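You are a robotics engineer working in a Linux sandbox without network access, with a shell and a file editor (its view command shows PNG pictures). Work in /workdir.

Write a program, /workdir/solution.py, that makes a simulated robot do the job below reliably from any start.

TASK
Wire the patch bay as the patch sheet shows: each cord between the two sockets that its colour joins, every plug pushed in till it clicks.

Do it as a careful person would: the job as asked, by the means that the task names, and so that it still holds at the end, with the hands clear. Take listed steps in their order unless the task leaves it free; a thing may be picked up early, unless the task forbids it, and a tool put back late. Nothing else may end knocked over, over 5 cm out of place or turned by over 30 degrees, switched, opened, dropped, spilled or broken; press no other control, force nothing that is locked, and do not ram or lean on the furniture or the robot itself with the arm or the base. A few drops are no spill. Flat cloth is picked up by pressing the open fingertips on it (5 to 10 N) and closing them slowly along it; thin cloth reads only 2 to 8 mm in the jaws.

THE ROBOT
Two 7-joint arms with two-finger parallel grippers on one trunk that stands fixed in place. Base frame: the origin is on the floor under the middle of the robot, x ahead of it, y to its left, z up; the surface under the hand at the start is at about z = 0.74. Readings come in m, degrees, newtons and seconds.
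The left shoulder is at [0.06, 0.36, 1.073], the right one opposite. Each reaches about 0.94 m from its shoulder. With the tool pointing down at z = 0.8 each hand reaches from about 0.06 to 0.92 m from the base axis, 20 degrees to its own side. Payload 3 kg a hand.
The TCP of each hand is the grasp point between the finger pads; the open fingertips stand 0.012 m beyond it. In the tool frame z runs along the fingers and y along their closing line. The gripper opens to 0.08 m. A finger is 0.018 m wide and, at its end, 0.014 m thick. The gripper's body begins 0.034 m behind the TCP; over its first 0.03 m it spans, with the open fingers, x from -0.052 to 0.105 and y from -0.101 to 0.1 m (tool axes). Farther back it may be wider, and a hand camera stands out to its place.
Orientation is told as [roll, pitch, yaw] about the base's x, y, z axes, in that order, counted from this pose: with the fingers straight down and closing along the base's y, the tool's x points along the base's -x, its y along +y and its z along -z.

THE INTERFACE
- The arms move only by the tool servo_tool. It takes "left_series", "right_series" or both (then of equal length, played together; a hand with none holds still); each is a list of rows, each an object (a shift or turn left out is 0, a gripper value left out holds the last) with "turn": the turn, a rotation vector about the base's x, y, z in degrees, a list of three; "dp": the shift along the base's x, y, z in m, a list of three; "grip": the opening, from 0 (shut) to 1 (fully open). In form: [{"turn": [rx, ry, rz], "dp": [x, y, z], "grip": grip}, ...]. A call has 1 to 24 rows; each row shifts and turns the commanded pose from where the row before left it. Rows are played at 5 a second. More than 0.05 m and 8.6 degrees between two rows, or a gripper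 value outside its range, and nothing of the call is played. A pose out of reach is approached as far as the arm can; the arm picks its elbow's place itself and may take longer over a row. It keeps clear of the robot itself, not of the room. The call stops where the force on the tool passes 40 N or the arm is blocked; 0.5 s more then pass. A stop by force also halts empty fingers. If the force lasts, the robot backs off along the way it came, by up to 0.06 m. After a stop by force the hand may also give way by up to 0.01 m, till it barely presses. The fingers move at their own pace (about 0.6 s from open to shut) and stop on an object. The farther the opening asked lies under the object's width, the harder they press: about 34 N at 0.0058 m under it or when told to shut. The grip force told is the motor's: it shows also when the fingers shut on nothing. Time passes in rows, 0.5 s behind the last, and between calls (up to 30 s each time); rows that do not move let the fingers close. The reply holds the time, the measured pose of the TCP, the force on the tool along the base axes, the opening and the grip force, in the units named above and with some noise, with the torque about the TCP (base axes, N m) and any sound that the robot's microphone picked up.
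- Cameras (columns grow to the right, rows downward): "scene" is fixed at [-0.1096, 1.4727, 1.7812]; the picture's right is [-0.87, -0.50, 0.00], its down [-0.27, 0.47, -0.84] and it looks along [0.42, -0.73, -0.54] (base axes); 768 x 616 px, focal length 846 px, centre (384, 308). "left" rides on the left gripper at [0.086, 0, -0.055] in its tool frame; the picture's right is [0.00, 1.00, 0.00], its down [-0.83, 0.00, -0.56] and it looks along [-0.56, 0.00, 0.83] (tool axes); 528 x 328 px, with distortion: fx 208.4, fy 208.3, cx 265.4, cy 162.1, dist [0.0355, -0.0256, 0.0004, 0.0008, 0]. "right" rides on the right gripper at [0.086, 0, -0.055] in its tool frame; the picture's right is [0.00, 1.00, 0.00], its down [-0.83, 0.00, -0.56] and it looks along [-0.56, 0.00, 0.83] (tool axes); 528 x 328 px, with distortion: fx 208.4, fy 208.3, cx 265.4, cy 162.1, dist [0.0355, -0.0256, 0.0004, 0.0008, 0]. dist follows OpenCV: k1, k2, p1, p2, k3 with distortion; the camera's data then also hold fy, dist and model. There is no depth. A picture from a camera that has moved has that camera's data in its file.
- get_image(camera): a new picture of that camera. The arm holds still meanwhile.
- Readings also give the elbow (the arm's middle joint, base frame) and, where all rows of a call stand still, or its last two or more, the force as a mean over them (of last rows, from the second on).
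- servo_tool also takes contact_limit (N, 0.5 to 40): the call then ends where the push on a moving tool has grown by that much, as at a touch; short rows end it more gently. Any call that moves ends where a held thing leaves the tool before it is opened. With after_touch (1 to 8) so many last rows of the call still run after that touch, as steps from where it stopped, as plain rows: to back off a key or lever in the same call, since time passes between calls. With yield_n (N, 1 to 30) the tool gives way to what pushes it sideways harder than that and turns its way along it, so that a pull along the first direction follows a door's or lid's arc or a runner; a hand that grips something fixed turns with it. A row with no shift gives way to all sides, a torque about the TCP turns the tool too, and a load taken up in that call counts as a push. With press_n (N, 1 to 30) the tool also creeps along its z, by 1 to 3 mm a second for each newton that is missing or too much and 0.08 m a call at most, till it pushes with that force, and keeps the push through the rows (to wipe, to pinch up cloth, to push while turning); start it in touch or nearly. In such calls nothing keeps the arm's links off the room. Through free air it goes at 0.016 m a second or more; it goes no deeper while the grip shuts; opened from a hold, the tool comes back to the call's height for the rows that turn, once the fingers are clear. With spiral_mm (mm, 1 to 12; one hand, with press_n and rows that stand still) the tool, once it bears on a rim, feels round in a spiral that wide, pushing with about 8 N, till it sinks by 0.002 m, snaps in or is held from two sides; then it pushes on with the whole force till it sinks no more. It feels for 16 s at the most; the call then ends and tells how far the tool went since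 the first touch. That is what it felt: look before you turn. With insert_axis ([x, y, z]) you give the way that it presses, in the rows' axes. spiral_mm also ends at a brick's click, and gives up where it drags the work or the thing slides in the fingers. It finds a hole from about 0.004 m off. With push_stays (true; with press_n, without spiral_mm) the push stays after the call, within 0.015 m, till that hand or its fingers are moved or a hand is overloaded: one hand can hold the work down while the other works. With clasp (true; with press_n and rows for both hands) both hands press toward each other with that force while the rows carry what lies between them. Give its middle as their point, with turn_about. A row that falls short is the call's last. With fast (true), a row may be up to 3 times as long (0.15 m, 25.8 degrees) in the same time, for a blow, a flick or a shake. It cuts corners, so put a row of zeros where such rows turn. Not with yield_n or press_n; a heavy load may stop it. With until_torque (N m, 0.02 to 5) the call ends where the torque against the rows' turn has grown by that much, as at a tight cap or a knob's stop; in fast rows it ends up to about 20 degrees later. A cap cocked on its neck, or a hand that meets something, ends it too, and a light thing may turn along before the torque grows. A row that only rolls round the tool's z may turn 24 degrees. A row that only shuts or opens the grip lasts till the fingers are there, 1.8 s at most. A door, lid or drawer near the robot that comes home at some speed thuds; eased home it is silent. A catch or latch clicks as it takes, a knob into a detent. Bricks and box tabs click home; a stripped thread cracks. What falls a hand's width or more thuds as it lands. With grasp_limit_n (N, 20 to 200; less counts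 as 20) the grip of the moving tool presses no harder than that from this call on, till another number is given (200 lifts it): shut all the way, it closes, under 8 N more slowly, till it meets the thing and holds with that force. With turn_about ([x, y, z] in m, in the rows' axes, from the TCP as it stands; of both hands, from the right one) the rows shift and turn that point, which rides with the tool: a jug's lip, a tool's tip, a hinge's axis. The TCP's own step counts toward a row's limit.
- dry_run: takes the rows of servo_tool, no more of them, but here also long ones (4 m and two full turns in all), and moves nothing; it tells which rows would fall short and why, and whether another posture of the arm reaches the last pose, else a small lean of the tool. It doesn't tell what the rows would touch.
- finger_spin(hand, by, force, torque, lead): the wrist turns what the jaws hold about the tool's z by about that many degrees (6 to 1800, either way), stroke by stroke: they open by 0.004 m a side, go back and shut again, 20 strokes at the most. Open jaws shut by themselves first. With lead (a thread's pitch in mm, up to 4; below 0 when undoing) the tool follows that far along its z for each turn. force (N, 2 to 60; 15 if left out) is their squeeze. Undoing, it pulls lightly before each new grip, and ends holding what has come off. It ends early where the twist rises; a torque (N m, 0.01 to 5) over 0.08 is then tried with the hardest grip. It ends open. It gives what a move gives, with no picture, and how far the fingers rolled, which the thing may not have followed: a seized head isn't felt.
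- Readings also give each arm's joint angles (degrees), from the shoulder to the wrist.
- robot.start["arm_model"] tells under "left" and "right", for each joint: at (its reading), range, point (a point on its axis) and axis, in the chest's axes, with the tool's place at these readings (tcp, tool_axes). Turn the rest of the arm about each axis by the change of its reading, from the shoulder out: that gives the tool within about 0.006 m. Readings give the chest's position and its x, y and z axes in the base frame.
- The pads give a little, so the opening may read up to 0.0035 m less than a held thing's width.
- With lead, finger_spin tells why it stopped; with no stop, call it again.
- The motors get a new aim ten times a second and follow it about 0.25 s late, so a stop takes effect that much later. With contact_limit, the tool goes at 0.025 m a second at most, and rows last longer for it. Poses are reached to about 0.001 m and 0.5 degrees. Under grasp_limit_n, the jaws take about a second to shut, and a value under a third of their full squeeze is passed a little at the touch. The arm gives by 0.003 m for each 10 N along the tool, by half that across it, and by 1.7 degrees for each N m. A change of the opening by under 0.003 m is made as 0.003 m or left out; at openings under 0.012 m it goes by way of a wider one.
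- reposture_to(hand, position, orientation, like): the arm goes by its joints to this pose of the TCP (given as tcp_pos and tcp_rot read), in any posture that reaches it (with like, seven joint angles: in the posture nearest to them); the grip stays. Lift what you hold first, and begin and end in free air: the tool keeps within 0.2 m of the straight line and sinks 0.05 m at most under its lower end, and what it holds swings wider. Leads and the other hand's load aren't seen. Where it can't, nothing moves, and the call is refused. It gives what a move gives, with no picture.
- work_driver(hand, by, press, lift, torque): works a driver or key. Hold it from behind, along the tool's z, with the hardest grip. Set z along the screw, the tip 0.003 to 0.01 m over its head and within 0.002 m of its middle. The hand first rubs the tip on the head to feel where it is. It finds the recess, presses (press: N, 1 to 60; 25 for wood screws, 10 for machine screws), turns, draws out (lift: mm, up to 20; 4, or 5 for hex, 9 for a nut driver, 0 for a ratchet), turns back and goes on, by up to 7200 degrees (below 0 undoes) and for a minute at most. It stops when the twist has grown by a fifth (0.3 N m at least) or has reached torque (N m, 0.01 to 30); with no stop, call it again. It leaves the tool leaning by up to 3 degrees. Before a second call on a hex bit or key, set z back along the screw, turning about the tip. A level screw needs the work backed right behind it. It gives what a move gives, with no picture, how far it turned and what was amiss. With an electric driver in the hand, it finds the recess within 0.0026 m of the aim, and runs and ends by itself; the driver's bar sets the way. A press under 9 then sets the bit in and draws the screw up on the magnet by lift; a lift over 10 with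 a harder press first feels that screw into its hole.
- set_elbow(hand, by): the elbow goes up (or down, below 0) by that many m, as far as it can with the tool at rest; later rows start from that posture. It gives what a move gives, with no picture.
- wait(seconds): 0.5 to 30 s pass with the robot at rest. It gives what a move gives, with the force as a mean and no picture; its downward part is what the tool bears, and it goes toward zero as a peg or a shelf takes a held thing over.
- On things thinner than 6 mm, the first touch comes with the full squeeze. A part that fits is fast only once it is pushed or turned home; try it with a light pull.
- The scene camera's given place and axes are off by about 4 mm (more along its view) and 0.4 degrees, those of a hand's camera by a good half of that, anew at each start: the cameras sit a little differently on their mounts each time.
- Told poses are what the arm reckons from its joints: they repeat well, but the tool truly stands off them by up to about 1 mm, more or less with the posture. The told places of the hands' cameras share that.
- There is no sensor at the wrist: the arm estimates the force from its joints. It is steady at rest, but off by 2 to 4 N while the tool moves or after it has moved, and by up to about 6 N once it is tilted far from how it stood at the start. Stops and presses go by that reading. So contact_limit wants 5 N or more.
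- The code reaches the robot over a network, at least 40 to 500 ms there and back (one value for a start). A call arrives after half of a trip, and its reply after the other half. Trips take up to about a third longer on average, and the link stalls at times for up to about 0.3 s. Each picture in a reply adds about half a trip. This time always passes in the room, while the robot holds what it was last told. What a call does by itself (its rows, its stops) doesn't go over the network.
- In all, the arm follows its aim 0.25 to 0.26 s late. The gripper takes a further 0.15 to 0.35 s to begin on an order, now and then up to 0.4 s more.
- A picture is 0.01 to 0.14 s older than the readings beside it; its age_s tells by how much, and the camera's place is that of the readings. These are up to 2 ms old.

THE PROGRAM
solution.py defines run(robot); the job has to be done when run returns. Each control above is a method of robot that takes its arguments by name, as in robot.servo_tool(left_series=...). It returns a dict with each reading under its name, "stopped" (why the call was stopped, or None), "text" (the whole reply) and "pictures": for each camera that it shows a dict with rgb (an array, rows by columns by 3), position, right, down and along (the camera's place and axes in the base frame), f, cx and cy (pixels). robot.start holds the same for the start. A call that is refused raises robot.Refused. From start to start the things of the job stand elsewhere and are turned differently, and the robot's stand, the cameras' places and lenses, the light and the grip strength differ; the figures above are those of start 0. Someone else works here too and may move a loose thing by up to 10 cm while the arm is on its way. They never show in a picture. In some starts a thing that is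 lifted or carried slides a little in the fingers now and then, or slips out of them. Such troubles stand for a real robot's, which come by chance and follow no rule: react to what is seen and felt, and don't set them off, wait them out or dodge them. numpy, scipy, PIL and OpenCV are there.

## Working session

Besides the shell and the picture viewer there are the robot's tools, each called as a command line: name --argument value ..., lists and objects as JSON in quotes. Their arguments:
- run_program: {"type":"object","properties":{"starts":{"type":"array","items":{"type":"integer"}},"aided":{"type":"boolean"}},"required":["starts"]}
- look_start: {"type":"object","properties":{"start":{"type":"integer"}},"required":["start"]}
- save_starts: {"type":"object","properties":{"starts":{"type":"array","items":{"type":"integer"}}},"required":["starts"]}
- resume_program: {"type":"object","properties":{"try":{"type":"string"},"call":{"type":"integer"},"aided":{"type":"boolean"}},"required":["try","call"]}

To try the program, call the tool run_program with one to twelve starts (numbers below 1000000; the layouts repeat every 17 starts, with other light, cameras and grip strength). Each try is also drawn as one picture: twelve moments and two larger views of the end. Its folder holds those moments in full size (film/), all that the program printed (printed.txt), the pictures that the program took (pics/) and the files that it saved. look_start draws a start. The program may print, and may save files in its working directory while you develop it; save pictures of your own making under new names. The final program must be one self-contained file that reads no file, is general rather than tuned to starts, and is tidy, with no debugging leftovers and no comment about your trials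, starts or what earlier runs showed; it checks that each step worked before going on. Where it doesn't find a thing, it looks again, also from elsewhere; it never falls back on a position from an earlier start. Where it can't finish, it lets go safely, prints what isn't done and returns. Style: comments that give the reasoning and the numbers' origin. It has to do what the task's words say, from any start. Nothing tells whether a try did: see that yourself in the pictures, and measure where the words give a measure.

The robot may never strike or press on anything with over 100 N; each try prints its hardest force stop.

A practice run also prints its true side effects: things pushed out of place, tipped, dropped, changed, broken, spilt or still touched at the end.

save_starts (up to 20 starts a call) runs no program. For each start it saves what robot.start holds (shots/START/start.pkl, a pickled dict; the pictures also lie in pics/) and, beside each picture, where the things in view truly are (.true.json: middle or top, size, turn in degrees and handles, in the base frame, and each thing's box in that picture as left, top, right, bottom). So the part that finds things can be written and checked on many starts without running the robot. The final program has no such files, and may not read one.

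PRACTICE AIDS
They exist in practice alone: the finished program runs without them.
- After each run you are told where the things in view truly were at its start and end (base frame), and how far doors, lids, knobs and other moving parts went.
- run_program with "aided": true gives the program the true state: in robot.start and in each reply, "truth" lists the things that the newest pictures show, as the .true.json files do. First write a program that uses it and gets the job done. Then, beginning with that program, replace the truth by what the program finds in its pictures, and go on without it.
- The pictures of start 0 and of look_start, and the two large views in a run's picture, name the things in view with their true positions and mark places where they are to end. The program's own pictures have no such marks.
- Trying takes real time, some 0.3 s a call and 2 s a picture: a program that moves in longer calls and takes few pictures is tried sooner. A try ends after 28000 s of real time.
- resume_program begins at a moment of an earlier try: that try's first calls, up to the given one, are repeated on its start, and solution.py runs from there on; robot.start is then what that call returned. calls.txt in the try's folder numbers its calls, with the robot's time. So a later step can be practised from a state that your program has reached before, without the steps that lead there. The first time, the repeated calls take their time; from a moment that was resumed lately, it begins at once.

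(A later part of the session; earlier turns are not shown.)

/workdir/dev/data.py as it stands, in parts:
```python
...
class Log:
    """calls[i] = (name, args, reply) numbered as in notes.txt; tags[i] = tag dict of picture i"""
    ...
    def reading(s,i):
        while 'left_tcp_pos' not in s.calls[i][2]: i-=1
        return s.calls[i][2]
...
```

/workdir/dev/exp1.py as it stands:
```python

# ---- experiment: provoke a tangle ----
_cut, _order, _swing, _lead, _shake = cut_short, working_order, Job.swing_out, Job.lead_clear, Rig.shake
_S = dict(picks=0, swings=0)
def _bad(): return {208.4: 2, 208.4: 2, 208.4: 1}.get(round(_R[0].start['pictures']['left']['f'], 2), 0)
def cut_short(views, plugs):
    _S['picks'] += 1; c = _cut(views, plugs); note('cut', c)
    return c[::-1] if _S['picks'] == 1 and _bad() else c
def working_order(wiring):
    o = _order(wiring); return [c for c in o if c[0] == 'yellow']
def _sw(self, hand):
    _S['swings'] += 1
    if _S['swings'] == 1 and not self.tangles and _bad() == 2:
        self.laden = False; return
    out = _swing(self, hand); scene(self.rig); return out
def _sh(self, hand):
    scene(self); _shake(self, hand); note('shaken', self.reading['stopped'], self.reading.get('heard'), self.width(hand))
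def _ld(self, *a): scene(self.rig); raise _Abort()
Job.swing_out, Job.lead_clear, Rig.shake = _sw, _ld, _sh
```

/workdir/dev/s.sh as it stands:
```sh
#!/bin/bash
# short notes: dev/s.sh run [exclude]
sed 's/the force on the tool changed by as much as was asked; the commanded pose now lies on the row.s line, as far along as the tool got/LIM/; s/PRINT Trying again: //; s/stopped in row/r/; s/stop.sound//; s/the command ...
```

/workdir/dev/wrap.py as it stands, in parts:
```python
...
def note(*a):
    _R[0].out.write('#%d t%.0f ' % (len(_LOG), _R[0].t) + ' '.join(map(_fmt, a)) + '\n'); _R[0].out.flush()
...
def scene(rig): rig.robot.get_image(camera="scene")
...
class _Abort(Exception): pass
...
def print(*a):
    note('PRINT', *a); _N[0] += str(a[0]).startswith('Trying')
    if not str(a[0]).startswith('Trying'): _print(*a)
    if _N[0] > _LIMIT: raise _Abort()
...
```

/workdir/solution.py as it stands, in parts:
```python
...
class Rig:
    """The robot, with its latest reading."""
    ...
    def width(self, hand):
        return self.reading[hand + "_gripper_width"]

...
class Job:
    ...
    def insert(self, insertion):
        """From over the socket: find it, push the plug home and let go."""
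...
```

run_program --starts '[81,64,98,47,30]'

```text
start 81: the program ran to its end; ended at 147 s after 66 calls; force stops 0; side effects: pb yellow a is still touched; pb yellow b is still touched; picture: runs/026_start81/film.png
truly, at the start (base frame, m): green patch cord middle [0.51, 0.327, 0.743]; green cord plug middle [0.396, 0.284, 0.747], turned 93.0 degrees; green cord plug middle [0.41, 0.324, 0.747], turned 72.0 degrees; red patch cord middle [0.753, 0.504, 0.743]; red cord plug middle [0.626, 0.486, 0.747], turned -92.0 degrees; red cord plug middle [0.627, 0.528, 0.747], turned 89.0 degrees; white patch cord middle [0.681, 0.6, 0.743]; white cord plug middle [0.554, 0.586, 0.747], turned 87.0 degrees; white cord plug middle [0.557, 0.628, 0.747], turned -94.0 degrees; blue patch cord middle [0.609, -0.092, 0.746]; blue cord plug middle [0.491, -0.063, 0.747], turned -105.0 degrees; blue cord plug middle [0.5, -0.022, 0.747], turned -110.0 degrees; orange patch cord middle [0.544, -0.114, 0.744]; orange cord plug middle [0.434, -0.176, 0.747], turned 82.0 degrees; orange cord plug middle [0.419, -0.141, 0.747], turned 112.0 degrees; yellow patch cord middle [0.486, -0.191, 0.745]
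truly, at the end (base frame, m): red patch cord middle [0.753, 0.504, 0.743]; red cord plug middle [0.626, 0.486, 0.747], turned -92.0 degrees; red cord plug middle [0.627, 0.528, 0.747], turned 89.0 degrees; white patch cord middle [0.681, 0.6, 0.743]; white cord plug middle [0.554, 0.586, 0.747], turned 87.0 degrees; white cord plug middle [0.557, 0.628, 0.747], turned -94.0 degrees; blue patch cord middle [0.607, -0.098, 0.744]; blue cord plug middle [0.491, -0.064, 0.747], turned 69.0 degrees; blue cord plug middle [0.5, -0.023, 0.747], turned 70.0 degrees; orange patch cord middle [0.477, -0.294, 0.745]; orange cord plug middle [0.619, -0.239, 0.747], turned -57.0 degrees; orange cord plug middle [0.435, -0.145, 0.747], turned 1.0 degrees; yellow patch cord middle [0.406, 0.04, 1.005]; yellow cord plug middle [0.432, 0.027, 0.79], turned -139.0 degrees; yellow cord plug middle [0.336, -0.007, 1.158], turned -22.0 degrees; patch sheet middle [0.85, 0.154, 0.873], turned -75.0 degrees
aborted

start 64: the program ran to its end; ended at 109 s after 65 calls; force stops 0; side effects: pb yellow a is still touched; pb yellow b is still touched; picture: runs/026_start64/film.png
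truly, at the start (base frame, m): green patch cord middle [0.51, 0.327, 0.743]; green cord plug middle [0.396, 0.284, 0.747], turned 93.0 degrees; green cord plug middle [0.41, 0.324, 0.747], turned 72.0 degrees; red patch cord middle [0.753, 0.504, 0.743]; red cord plug middle [0.626, 0.486, 0.747], turned -92.0 degrees; red cord plug middle [0.627, 0.528, 0.747], turned 89.0 degrees; white patch cord middle [0.681, 0.6, 0.743]; white cord plug middle [0.554, 0.586, 0.747], turned 87.0 degrees; white cord plug middle [0.557, 0.628, 0.747], turned -94.0 degrees; blue patch cord middle [0.609, -0.092, 0.746]; blue cord plug middle [0.491, -0.063, 0.747], turned -105.0 degrees; blue cord plug middle [0.5, -0.022, 0.747], turned -110.0 degrees; orange patch cord middle [0.544, -0.114, 0.744]; orange cord plug middle [0.434, -0.176, 0.747], turned 82.0 degrees; orange cord plug middle [0.419, -0.141, 0.747], turned 112.0 degrees; yellow patch cord middle [0.486, -0.191, 0.745]
truly, at the end (base frame, m): green cord plug middle [0.396, 0.284, 0.747], turned 93.0 degrees; green cord plug middle [0.41, 0.324, 0.747], turned 72.0 degrees; red patch cord middle [0.753, 0.504, 0.743]; red cord plug middle [0.627, 0.528, 0.747], turned 89.0 degrees; white patch cord middle [0.681, 0.6, 0.743]; blue patch cord middle [0.607, -0.097, 0.744]; blue cord plug middle [0.491, -0.064, 0.747], turned 70.0 degrees; blue cord plug middle [0.5, -0.023, 0.747], turned 70.0 degrees; orange patch cord middle [0.497, -0.285, 0.745]; orange cord plug middle [0.603, -0.192, 0.747], turned -35.0 degrees; orange cord plug middle [0.444, -0.146, 0.747], turned -167.0 degrees; yellow patch cord middle [0.405, 0.038, 1.004]; yellow cord plug middle [0.43, 0.026, 0.789], turned -137.0 degrees; yellow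 cord plug middle [0.334, -0.007, 1.158], turned -21.0 degrees; patch sheet middle [0.85, 0.154, 0.873], turned -75.0 degrees
aborted

start 98: the program ran to its end; ended at 111 s after 63 calls; force stops 0; side effects: pb yellow a is still touched; pb yellow b is still touched; picture: runs/026_start98/film.png
truly, at the start (base frame, m): green patch cord middle [0.509, 0.328, 0.743]; green cord plug middle [0.396, 0.284, 0.747], turned 93.0 degrees; green cord plug middle [0.41, 0.324, 0.747], turned 72.0 degrees; red patch cord middle [0.753, 0.504, 0.743]; red cord plug middle [0.626, 0.486, 0.747], turned -92.0 degrees; red cord plug middle [0.627, 0.528, 0.747], turned 89.0 degrees; white patch cord middle [0.681, 0.6, 0.743]; white cord plug middle [0.554, 0.586, 0.747], turned 87.0 degrees; white cord plug middle [0.557, 0.628, 0.747], turned -94.0 degrees; blue patch cord middle [0.609, -0.092, 0.746]; blue cord plug middle [0.491, -0.063, 0.747], turned -105.0 degrees; blue cord plug middle [0.5, -0.022, 0.747], turned -110.0 degrees; orange patch cord middle [0.544, -0.114, 0.744]; orange cord plug middle [0.434, -0.176, 0.747], turned 82.0 degrees; orange cord plug middle [0.419, -0.141, 0.747], turned 112.0 degrees; yellow patch cord middle [0.486, -0.191, 0.745]
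truly, at the end (base frame, m): green patch cord middle [0.509, 0.328, 0.743]; green cord plug middle [0.396, 0.284, 0.747], turned 93.0 degrees; red patch cord middle [0.753, 0.504, 0.743]; red cord plug middle [0.627, 0.528, 0.747], turned 89.0 degrees; white patch cord middle [0.681, 0.6, 0.743]; blue patch cord middle [0.607, -0.097, 0.744]; blue cord plug middle [0.491, -0.064, 0.747], turned 70.0 degrees; blue cord plug middle [0.5, -0.023, 0.747], turned 70.0 degrees; orange patch cord middle [0.482, -0.285, 0.745]; orange cord plug middle [0.623, -0.229, 0.747], turned -56.0 degrees; orange cord plug middle [0.443, -0.136, 0.747], turned 0.0 degrees; yellow patch cord middle [0.404, 0.041, 1.004]; yellow cord plug middle [0.429, 0.028, 0.79], turned -142.0 degrees; yellow cord plug middle [0.334, -0.007, 1.161], turned -32.0 degrees; patch sheet middle [0.85, 0.154, 0.873], turned -75.0 degrees
aborted

start 47: the program ran to its end; ended at 115 s after 64 calls; force stops 0; side effects: pb yellow a is still touched; pb yellow b is still touched; pb yellow cord is still touched; picture: runs/026_start47/film.png
truly, at the start (base frame, m): green patch cord middle [0.509, 0.328, 0.743]; green cord plug middle [0.396, 0.284, 0.747], turned 93.0 degrees; green cord plug middle [0.41, 0.324, 0.747], turned 72.0 degrees; red patch cord middle [0.753, 0.504, 0.743]; red cord plug middle [0.626, 0.486, 0.747], turned -92.0 degrees; red cord plug middle [0.627, 0.528, 0.747], turned 89.0 degrees; white patch cord middle [0.681, 0.6, 0.743]; white cord plug middle [0.554, 0.586, 0.747], turned 87.0 degrees; white cord plug middle [0.557, 0.628, 0.747], turned -94.0 degrees; blue patch cord middle [0.609, -0.092, 0.746]; blue cord plug middle [0.491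, -0.063, 0.747], turned -105.0 degrees; blue cord plug middle [0.5, -0.022, 0.747], turned -110.0 degrees; orange patch cord middle [0.544, -0.114, 0.744]; orange cord plug middle [0.434, -0.176, 0.747], turned 82.0 degrees; orange cord plug middle [0.419, -0.141, 0.747], turned 112.0 degrees; yellow patch cord middle [0.486, -0.191, 0.745]
truly, at the end (base frame, m): green cord plug middle [0.396, 0.284, 0.747], turned 93.0 degrees; green cord plug middle [0.41, 0.324, 0.747], turned 72.0 degrees; red patch cord middle [0.753, 0.504, 0.743]; red cord plug middle [0.626, 0.486, 0.747], turned -92.0 degrees; white patch cord middle [0.681, 0.6, 0.743]; blue patch cord middle [0.607, -0.098, 0.744]; blue cord plug middle [0.491, -0.064, 0.747], turned 69.0 degrees; blue cord plug middle [0.5, -0.023, 0.747], turned 70.0 degrees; orange patch cord middle [0.487, -0.347, 0.745]; orange cord plug middle [0.602, -0.279, 0.747], turned -55.0 degrees; orange cord plug middle [0.495, -0.203, 0.747], turned -29.0 degrees; yellow patch cord middle [0.403, 0.037, 1.003]; yellow cord plug middle [0.435, 0.021, 0.788], turned -138.0 degrees; yellow cord plug middle [0.334, -0.008, 1.158], turned -25.0 degrees; patch sheet middle [0.85, 0.154, 0.873], turned -75.0 degrees
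aborted

start 30: the program ran to its end; ended at 134 s after 64 calls; force stops 0; side effects: pb yellow a is still touched; pb yellow b is still touched; picture: runs/026_start30/film.png
truly, at the start (base frame, m): green patch cord middle [0.509, 0.328, 0.743]; green cord plug middle [0.396, 0.284, 0.747], turned 93.0 degrees; green cord plug middle [0.41, 0.324, 0.747], turned 72.0 degrees; red patch cord middle [0.753, 0.504, 0.743]; red cord plug middle [0.626, 0.486, 0.747], turned -92.0 degrees; red cord plug middle [0.627, 0.528, 0.747], turned 89.0 degrees; white patch cord middle [0.681, 0.6, 0.743]; white cord plug middle [0.554, 0.586, 0.747], turned 87.0 degrees; white cord plug middle [0.557, 0.628, 0.747], turned -94.0 degrees; blue patch cord middle [0.609, -0.092, 0.746]; blue cord plug middle [0.491, -0.063, 0.747], turned -105.0 degrees; blue cord plug middle [0.5, -0.022, 0.747], turned -110.0 degrees; orange patch cord middle [0.544, -0.114, 0.744]; orange cord plug middle [0.434, -0.176, 0.747], turned 82.0 degrees; orange cord plug middle [0.419, -0.141, 0.747], turned 112.0 degrees; yellow patch cord middle [0.486, -0.191, 0.745]
truly, at the end (base frame, m): red patch cord middle [0.753, 0.504, 0.743]; red cord plug middle [0.626, 0.486, 0.747], turned -92.0 degrees; red cord plug middle [0.627, 0.528, 0.747], turned 89.0 degrees; white patch cord middle [0.681, 0.6, 0.743]; blue patch cord middle [0.608, -0.096, 0.744]; blue cord plug middle [0.491, -0.064, 0.747], turned 71.0 degrees; blue cord plug middle [0.5, -0.023, 0.747], turned 70.0 degrees; orange patch cord middle [0.504, -0.316, 0.745]; orange cord plug middle [0.613, -0.229, 0.747], turned -36.0 degrees; orange cord plug middle [0.475, -0.173, 0.747], turned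 -6.0 degrees; yellow patch cord middle [0.405, 0.039, 1.005]; yellow cord plug middle [0.431, 0.027, 0.79], turned -136.0 degrees; yellow cord plug middle [0.335, -0.007, 1.158], turned -24.0 degrees; patch sheet middle [0.85, 0.154, 0.873], turned -75.0 degrees
aborted
```

```bash
cd /workdir && python - <<'E'
import sys; sys.path.insert(0,'dev')
from data import *
runs={81:'026_start81',64:'026_start64',30:'026_start30',78:'024_start78',95:'024_start95'}
f={s:Log(r).calls[0][2]['pictures']['scene']['rgb'].mean((0,1)).round(1).tolist() for s,r in runs.items()}; print(f)
s='''
# ---- experiment: provoke a tangle ----
_cut, _order, _swing, _lead, _shake, _aside = cut_short, working_order, Job.swing_out, Job.lead_clear, Rig.shake, Job.set_aside
_S = dict(picks=0, swings=0); _F = %r
def _st():
    m = _R[0].start['pictures']['scene']['rgb'].mean((0, 1)); return min(_F, key=lambda k: np.abs(m - _F[k]).sum())
def cut_short(views, plugs):
    _S['picks'] += 1; c = _cut(views, plugs); note('cut', c, _st())
    return c[::-1] if _S['picks'] == 1 and _st() != 95 else c
def working_order(wiring):
    o = _order(wiring); return [c for c in o if c[0] in {78: ('blue', 'white'), 95: ('blue',)}.get(_st(), ('yellow',))]
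def _sw(self, hand):
    _S['swings'] += 1
    if _S['swings'] == 1 and not self.tangles and _st() != 95:
        self.laden = False; return
    if _st() == 30 and self.tangles == 1:
        self.tangles = 2; return
    out = _swing(self, hand); scene(self.rig); return out
def _sh(self, hand):
    scene(self); _shake(self, hand); note('shaken', self.reading['stopped'], self.reading.get('heard'), self.width(hand))
def _as(self, hand): note('aside', hand); _aside(self, hand)
def _ld(self, *a):
    if _st() == 78 and self.colour == 'blue': return _lead(self, *a)
    scene(self.rig); raise _Abort()
Job.swing_out, Job.lead_clear, Rig.shake, Job.set_aside = _sw, _ld, _sh, _as
'''%f
open('dev/exp1.py','w').write(s)
E
cat src/*.py dev/wrap.py dev/exp1.py > solution.py; python -c "import ast;ast.parse(open('/workdir/solution.py').read())"
```

```text
{81: [130.9, 127.8, 121.0], 64: [142.4, 123.0, 104.5], 30: [139.5, 137.4, 124.4], 78: [145.8, 134.6, 116.1], 95: [124.5, 122.2, 110.5]}
```

run_program --starts '[81,64,30,78,95]'

```text
start 81: the program ran to its end; ended at 138 s after 62 calls; force stops 0; side effects: pb yellow a is still touched; pb yellow b is still touched; picture: runs/027_start81/film.png
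truly, at the start (base frame, m): green patch cord middle [0.51, 0.327, 0.743]; green cord plug middle [0.396, 0.284, 0.747], turned 93.0 degrees; green cord plug middle [0.41, 0.324, 0.747], turned 72.0 degrees; red patch cord middle [0.753, 0.504, 0.743]; red cord plug middle [0.626, 0.486, 0.747], turned -92.0 degrees; red cord plug middle [0.627, 0.528, 0.747], turned 89.0 degrees; white patch cord middle [0.681, 0.6, 0.743]; white cord plug middle [0.554, 0.586, 0.747], turned 87.0 degrees; white cord plug middle [0.557, 0.628, 0.747], turned -94.0 degrees; blue patch cord middle [0.609, -0.092, 0.746]; blue cord plug middle [0.491, -0.063, 0.747], turned -105.0 degrees; blue cord plug middle [0.5, -0.022, 0.747], turned -110.0 degrees; orange patch cord middle [0.544, -0.114, 0.744]; orange cord plug middle [0.434, -0.176, 0.747], turned 82.0 degrees; orange cord plug middle [0.419, -0.141, 0.747], turned 112.0 degrees; yellow patch cord middle [0.486, -0.191, 0.745]
truly, at the end (base frame, m): red patch cord middle [0.753, 0.504, 0.743]; red cord plug middle [0.626, 0.486, 0.747], turned -92.0 degrees; red cord plug middle [0.627, 0.528, 0.747], turned 89.0 degrees; white patch cord middle [0.681, 0.6, 0.743]; white cord plug middle [0.554, 0.586, 0.747], turned 87.0 degrees; white cord plug middle [0.557, 0.628, 0.747], turned -94.0 degrees; blue patch cord middle [0.608, -0.096, 0.744]; blue cord plug middle [0.491, -0.064, 0.747], turned 71.0 degrees; blue cord plug middle [0.5, -0.023, 0.747], turned 71.0 degrees; orange patch cord middle [0.411, -0.034, 0.748]; orange cord plug middle [0.349, 0.072, 0.747], turned -123.0 degrees; orange cord plug middle [0.257, -0.03, 0.747], turned -100.0 degrees; yellow patch cord middle [0.406, 0.04, 1.004]; yellow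 cord plug middle [0.43, 0.026, 0.79], turned -142.0 degrees; yellow cord plug middle [0.336, -0.006, 1.158], turned -19.0 degrees; patch sheet middle [0.85, 0.154, 0.873], turned -75.0 degrees
aborted

start 64: the program ran to its end; ended at 184 s after 91 calls; force stops 0; side effects: pb yellow a is still touched; pb yellow b is still touched; pb yellow cord is still touched; picture: runs/027_start64/film.png
truly, at the start (base frame, m): green patch cord middle [0.51, 0.327, 0.743]; green cord plug middle [0.396, 0.284, 0.747], turned 93.0 degrees; green cord plug middle [0.41, 0.324, 0.747], turned 72.0 degrees; red patch cord middle [0.753, 0.504, 0.743]; red cord plug middle [0.626, 0.486, 0.747], turned -92.0 degrees; red cord plug middle [0.627, 0.528, 0.747], turned 89.0 degrees; white patch cord middle [0.681, 0.6, 0.743]; white cord plug middle [0.554, 0.586, 0.747], turned 87.0 degrees; white cord plug middle [0.557, 0.628, 0.747], turned -94.0 degrees; blue patch cord middle [0.609, -0.092, 0.746]; blue cord plug middle [0.491, -0.063, 0.747], turned -105.0 degrees; blue cord plug middle [0.5, -0.022, 0.747], turned -110.0 degrees; orange patch cord middle [0.544, -0.114, 0.744]; orange cord plug middle [0.434, -0.176, 0.747], turned 82.0 degrees; orange cord plug middle [0.419, -0.141, 0.747], turned 112.0 degrees; yellow patch cord middle [0.486, -0.191, 0.745]
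truly, at the end (base frame, m): green cord plug middle [0.396, 0.284, 0.747], turned 93.0 degrees; green cord plug middle [0.41, 0.324, 0.747], turned 72.0 degrees; red patch cord middle [0.753, 0.504, 0.743]; red cord plug middle [0.626, 0.486, 0.747], turned -92.0 degrees; red cord plug middle [0.627, 0.528, 0.747], turned 89.0 degrees; white patch cord middle [0.681, 0.6, 0.743]; blue patch cord middle [0.608, -0.096, 0.744]; blue cord plug middle [0.491, -0.064, 0.747], turned 71.0 degrees; blue cord plug middle [0.5, -0.023, 0.747], turned 69.0 degrees; orange patch cord middle [0.391, -0.222, 0.745]; orange cord plug middle [0.475, -0.136, 0.747], turned 159.0 degrees; orange cord plug middle [0.429, -0.092, 0.747], turned 146.0 degrees; yellow patch cord middle [0.402, 0.047, 1.0]; yellow cord plug middle [0.42, 0.026, 0.784], turned -177.0 degrees; yellow cord plug middle [0.319, 0.048, 1.16], turned -70.0 degrees; patch sheet middle [0.85, 0.154, 0.873], turned -75.0 degrees
aborted

start 30: the program ran to its end; ended at 299 s after 129 calls; force stops 0; side effects: pb yellow a is still touched; pb yellow b is still touched; pb yellow cord is still touched; picture: runs/027_start30/film.png
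truly, at the start (base frame, m): green patch cord middle [0.509, 0.328, 0.743]; green cord plug middle [0.396, 0.284, 0.747], turned 93.0 degrees; green cord plug middle [0.41, 0.324, 0.747], turned 72.0 degrees; red patch cord middle [0.753, 0.504, 0.743]; red cord plug middle [0.626, 0.486, 0.747], turned -92.0 degrees; red cord plug middle [0.627, 0.528, 0.747], turned 89.0 degrees; white patch cord middle [0.681, 0.6, 0.743]; white cord plug middle [0.554, 0.586, 0.747], turned 87.0 degrees; white cord plug middle [0.557, 0.628, 0.747], turned -94.0 degrees; blue patch cord middle [0.609, -0.092, 0.746]; blue cord plug middle [0.491, -0.063, 0.747], turned -105.0 degrees; blue cord plug middle [0.5, -0.022, 0.747], turned -110.0 degrees; orange patch cord middle [0.544, -0.114, 0.744]; orange cord plug middle [0.434, -0.176, 0.747], turned 82.0 degrees; orange cord plug middle [0.419, -0.141, 0.747], turned 112.0 degrees; yellow patch cord middle [0.486, -0.191, 0.745]
truly, at the end (base frame, m): green patch cord middle [0.509, 0.328, 0.743]; red patch cord middle [0.753, 0.504, 0.743]; red cord plug middle [0.626, 0.486, 0.747], turned -92.0 degrees; red cord plug middle [0.627, 0.528, 0.747], turned 89.0 degrees; white patch cord middle [0.681, 0.6, 0.743]; white cord plug middle [0.554, 0.586, 0.747], turned 87.0 degrees; white cord plug middle [0.557, 0.628, 0.747], turned -94.0 degrees; blue patch cord middle [0.607, -0.096, 0.744]; blue cord plug middle [0.491, -0.063, 0.747], turned 72.0 degrees; blue cord plug middle [0.5, -0.023, 0.747], turned 69.0 degrees; orange patch cord middle [0.379, -0.208, 0.745]; orange cord plug middle [0.483, -0.142, 0.747], turned -48.0 degrees; orange cord plug middle [0.434, -0.082, 0.747], turned 142.0 degrees; yellow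 patch cord middle [0.409, 0.067, 1.011]; yellow cord plug middle [0.406, 0.065, 0.794], turned 130.0 degrees; yellow cord plug middle [0.318, 0.049, 1.16], turned 91.0 degrees
aborted

start 78: the program ran to its end; ended at 398 s after 183 calls; force stops 0; side effects: pb white a is still touched; pb white b is still touched; picture: runs/027_start78/film.png
truly, at the start (base frame, m): green patch cord middle [0.552, 0.133, 0.743]; green cord plug middle [0.438, 0.073, 0.747], turned -100.0 degrees; green cord plug middle [0.437, 0.115, 0.747], turned -89.0 degrees; red patch cord middle [0.792, 0.329, 0.743]; red cord plug middle [0.669, 0.295, 0.747], turned -84.0 degrees; red cord plug middle [0.665, 0.336, 0.747], turned 97.0 degrees; white patch cord middle [0.696, 0.401, 0.743]; white cord plug middle [0.568, 0.401, 0.747], turned 81.0 degrees; white cord plug middle [0.575, 0.442, 0.747], turned -100.0 degrees; blue patch cord middle [0.693, -0.324, 0.744]; blue cord plug middle [0.561, -0.323, 0.747], turned 83.0 degrees; blue cord plug middle [0.577, -0.284, 0.747], turned 84.0 degrees; orange patch cord middle [0.716, -0.375, 0.744]; orange cord plug middle [0.597, -0.424, 0.747], turned 104.0 degrees; orange cord plug middle [0.59, -0.385, 0.747], turned 101.0 degrees; yellow patch cord middle [0.556, -0.372, 0.743]
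truly, at the end (base frame, m): green patch cord middle [0.548, 0.141, 0.743]; green cord plug middle [0.431, 0.083, 0.747], turned -87.0 degrees; green cord plug middle [0.437, 0.115, 0.747], turned -88.0 degrees; red patch cord middle [0.792, 0.329, 0.743]; red cord plug middle [0.669, 0.295, 0.747], turned -84.0 degrees; red cord plug middle [0.665, 0.336, 0.747], turned 97.0 degrees; white patch cord middle [0.456, 0.004, 1.007]; white cord plug middle [0.383, 0.058, 1.158], turned -4.0 degrees; white cord plug middle [0.483, 0.016, 0.793], turned 151.0 degrees; blue patch cord middle [0.709, 0.018, 0.846]; blue cord plug middle [0.688, -0.072, 0.796], turned -155.0 degrees; blue cord plug middle [0.632, 0.057, 0.796], turned -63.0 degrees; orange patch cord middle [0.694, -0.416, 0.744]; orange cord plug middle [0.544, -0.44, 0.747], turned 108.0 degrees; orange cord plug middle [0.67, -0.553, 0.747], turned 160.0 degrees; yellow patch cord middle [0.554, -0.366, 0.743]
aborted

start 95: the program ran to its end; ended at 101 s after 61 calls; force stops 0; side effects: pb blue a is still touched; pb blue b is still touched; picture: runs/027_start95/film.png
truly, at the start (base frame, m): green patch cord middle [0.552, 0.133, 0.743]; green cord plug middle [0.438, 0.073, 0.747], turned -100.0 degrees; green cord plug middle [0.437, 0.115, 0.747], turned -89.0 degrees; red patch cord middle [0.792, 0.329, 0.743]; red cord plug middle [0.669, 0.295, 0.747], turned -84.0 degrees; red cord plug middle [0.665, 0.336, 0.747], turned 97.0 degrees; white patch cord middle [0.696, 0.401, 0.743]; white cord plug middle [0.568, 0.401, 0.747], turned 81.0 degrees; white cord plug middle [0.575, 0.442, 0.747], turned -100.0 degrees; blue patch cord middle [0.693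, -0.324, 0.744]; blue cord plug middle [0.561, -0.323, 0.747], turned 83.0 degrees; blue cord plug middle [0.577, -0.284, 0.747], turned 84.0 degrees; orange patch cord middle [0.716, -0.375, 0.744]; orange cord plug middle [0.597, -0.424, 0.747], turned 104.0 degrees; orange cord plug middle [0.59, -0.385, 0.747], turned 101.0 degrees; yellow patch cord middle [0.556, -0.372, 0.743]
truly, at the end (base frame, m): green patch cord middle [0.552, 0.133, 0.743]; green cord plug middle [0.438, 0.073, 0.747], turned -100.0 degrees; green cord plug middle [0.437, 0.115, 0.747], turned -89.0 degrees; red patch cord middle [0.792, 0.329, 0.743]; red cord plug middle [0.669, 0.295, 0.747], turned -84.0 degrees; red cord plug middle [0.665, 0.336, 0.747], turned 97.0 degrees; white patch cord middle [0.696, 0.401, 0.743]; white cord plug middle [0.568, 0.401, 0.747], turned 81.0 degrees; white cord plug middle [0.575, 0.442, 0.747], turned -100.0 degrees; blue patch cord middle [0.461, -0.055, 1.017]; blue cord plug middle [0.473, -0.042, 0.8], turned -111.0 degrees; blue cord plug middle [0.471, -0.148, 1.169], turned 136.0 degrees; orange patch cord middle [0.694, -0.315, 0.743]; orange cord plug middle [0.597, -0.422, 0.747], turned 119.0 degrees; orange cord plug middle [0.561, -0.264, 0.747], turned 84.0 degrees; yellow patch cord middle [0.556, -0.372, 0.743]
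aborted
```

```bash
cd /workdir && ls && wc -l src/*.py dev/wrap.py && ls runs | tail -8 && cp -r src old/src_027
```

```text
dev
old
pics
runs
shots
solution.py
src
start0
v
    69 src/10_base.py
    86 src/20_view.py
   143 src/30_bay.py
    97 src/35_sheet.py
   341 src/40_plug.py
   164 src/50_arm.py
   218 src/60_plan.py
   178 src/70_rig.py
   695 src/80_job.py
    55 dev/wrap.py
  2046 total
026_start64
026_start81
026_start98
027_start30
027_start64
027_start78
027_start81
027_start95
```

```bash
cd /workdir && for r in runs/027_*; do n=$(basename $r); echo "== $n"; W=170 dev/s.sh $n | head -60; done
```

```text
== 027_start30
#35 t66 cut [0.318 0] 30
#35 t66 pick yellow (0.762, 0.757) [0.379 -0.244 0.747] right [215.6 -24.0 0] -66 0.028 0.416 None False 1 False
#54 t112 the orange cord hangs on the yellow one.
#61 t137 aside right
#62 t142    None thud
#66 t152 shaken None None 0.013
#75 t176    None thud
#97 t219 cut [0 0] 30
#97 t219 pick yellow (0.79, 0.657) [0.388 -0.175 0.747] right [205.8 -16.0 0] -74 0.021 2.71 None False 0 False
#119 t281 take left [92.4 55.3 20.6] -58 0.018 4.51
#129 t298 real 489 s
== 027_start64
#35 t56 cut [0.293 0] 64
#35 t56 pick yellow (0.742, 0.712) [0.381 -0.244 0.747] right [216.0 -16.0 0] -74 0.028 0.526 None False 1 False
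#54 t96 the orange cord hangs on the yellow one.
#62 t123    None thud
#66 t131 shaken None None 0.012
#82 t171 take left [63.0 59.5 3.5] -58 0.018 4.24
#91 t183 real 348 s
== 027_start78
#32 t43 cut [0.281 0] 78
#32 t43 pick blue (0.843, 0.714) [0.570 -0.323 0.747] right [-7.3 0 -0] 90 0.014 8.8 0.031 False 1 False
#49 t75 take left [-160.3 72.3 4.9] -74 0.030 2
#79 t158 take right [-92.7 49.4 -21.8] -58 0.020 3.15
#92 t207 plan blue (0, 4) right -90 -58 False 1.31
#103 t243 plan blue (1, 1) left -165 -74 False 1.61
#108 t249 ease [0.200 0.100 -16.2]
#113 t259 push 0 -08 (2.4, 2.2, 1.6) r 19 (left hand): LIM snap
#122 t283 stray? orange 14
#126 t288 cut [0 0] 78
#126 t288 pick orange (0.637, 0.599) [0.619 -0.334 0.752] right [39.4 -15.8 -15.0] 90 0.028 7.44 None False 0 False
#133 t300 aside right
#155 t344 cut [0 0] 78
#155 t344 pick white (0.894, 0.881) [0.577 0.399 0.747] left [-189.6 -24.0 0] -66 0.028 0.453 None False 0 False
#176 t386 take right [-90.8 69.9 -0.907] -66 0.016 3.57
#183 t398 real 811 s
== 027_start81
#36 t76 cut [0.312 0] 81
#36 t76 pick yellow (0.795, 0.789) [0.380 -0.245 0.747] right [215.7 -24.0 0] -66 0.028 0.416 None False 1 False
#55 t124 take left [61.1 67.0 1.2] -66 0.021 3.06
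#62 t136 real 209 s
== 027_start95
#33 t48 cut [0.166 0] 95
#33 t48 pick blue (0.82, 0.706) [0.584 -0.284 0.747] right [-6.2 0 -0] 90 0.014 9.28 0.031 False 1 False
#52 t87 take left [-155.3 73.8 10.1] -74 0.018 2.91
#61 t101 real 200 s
```

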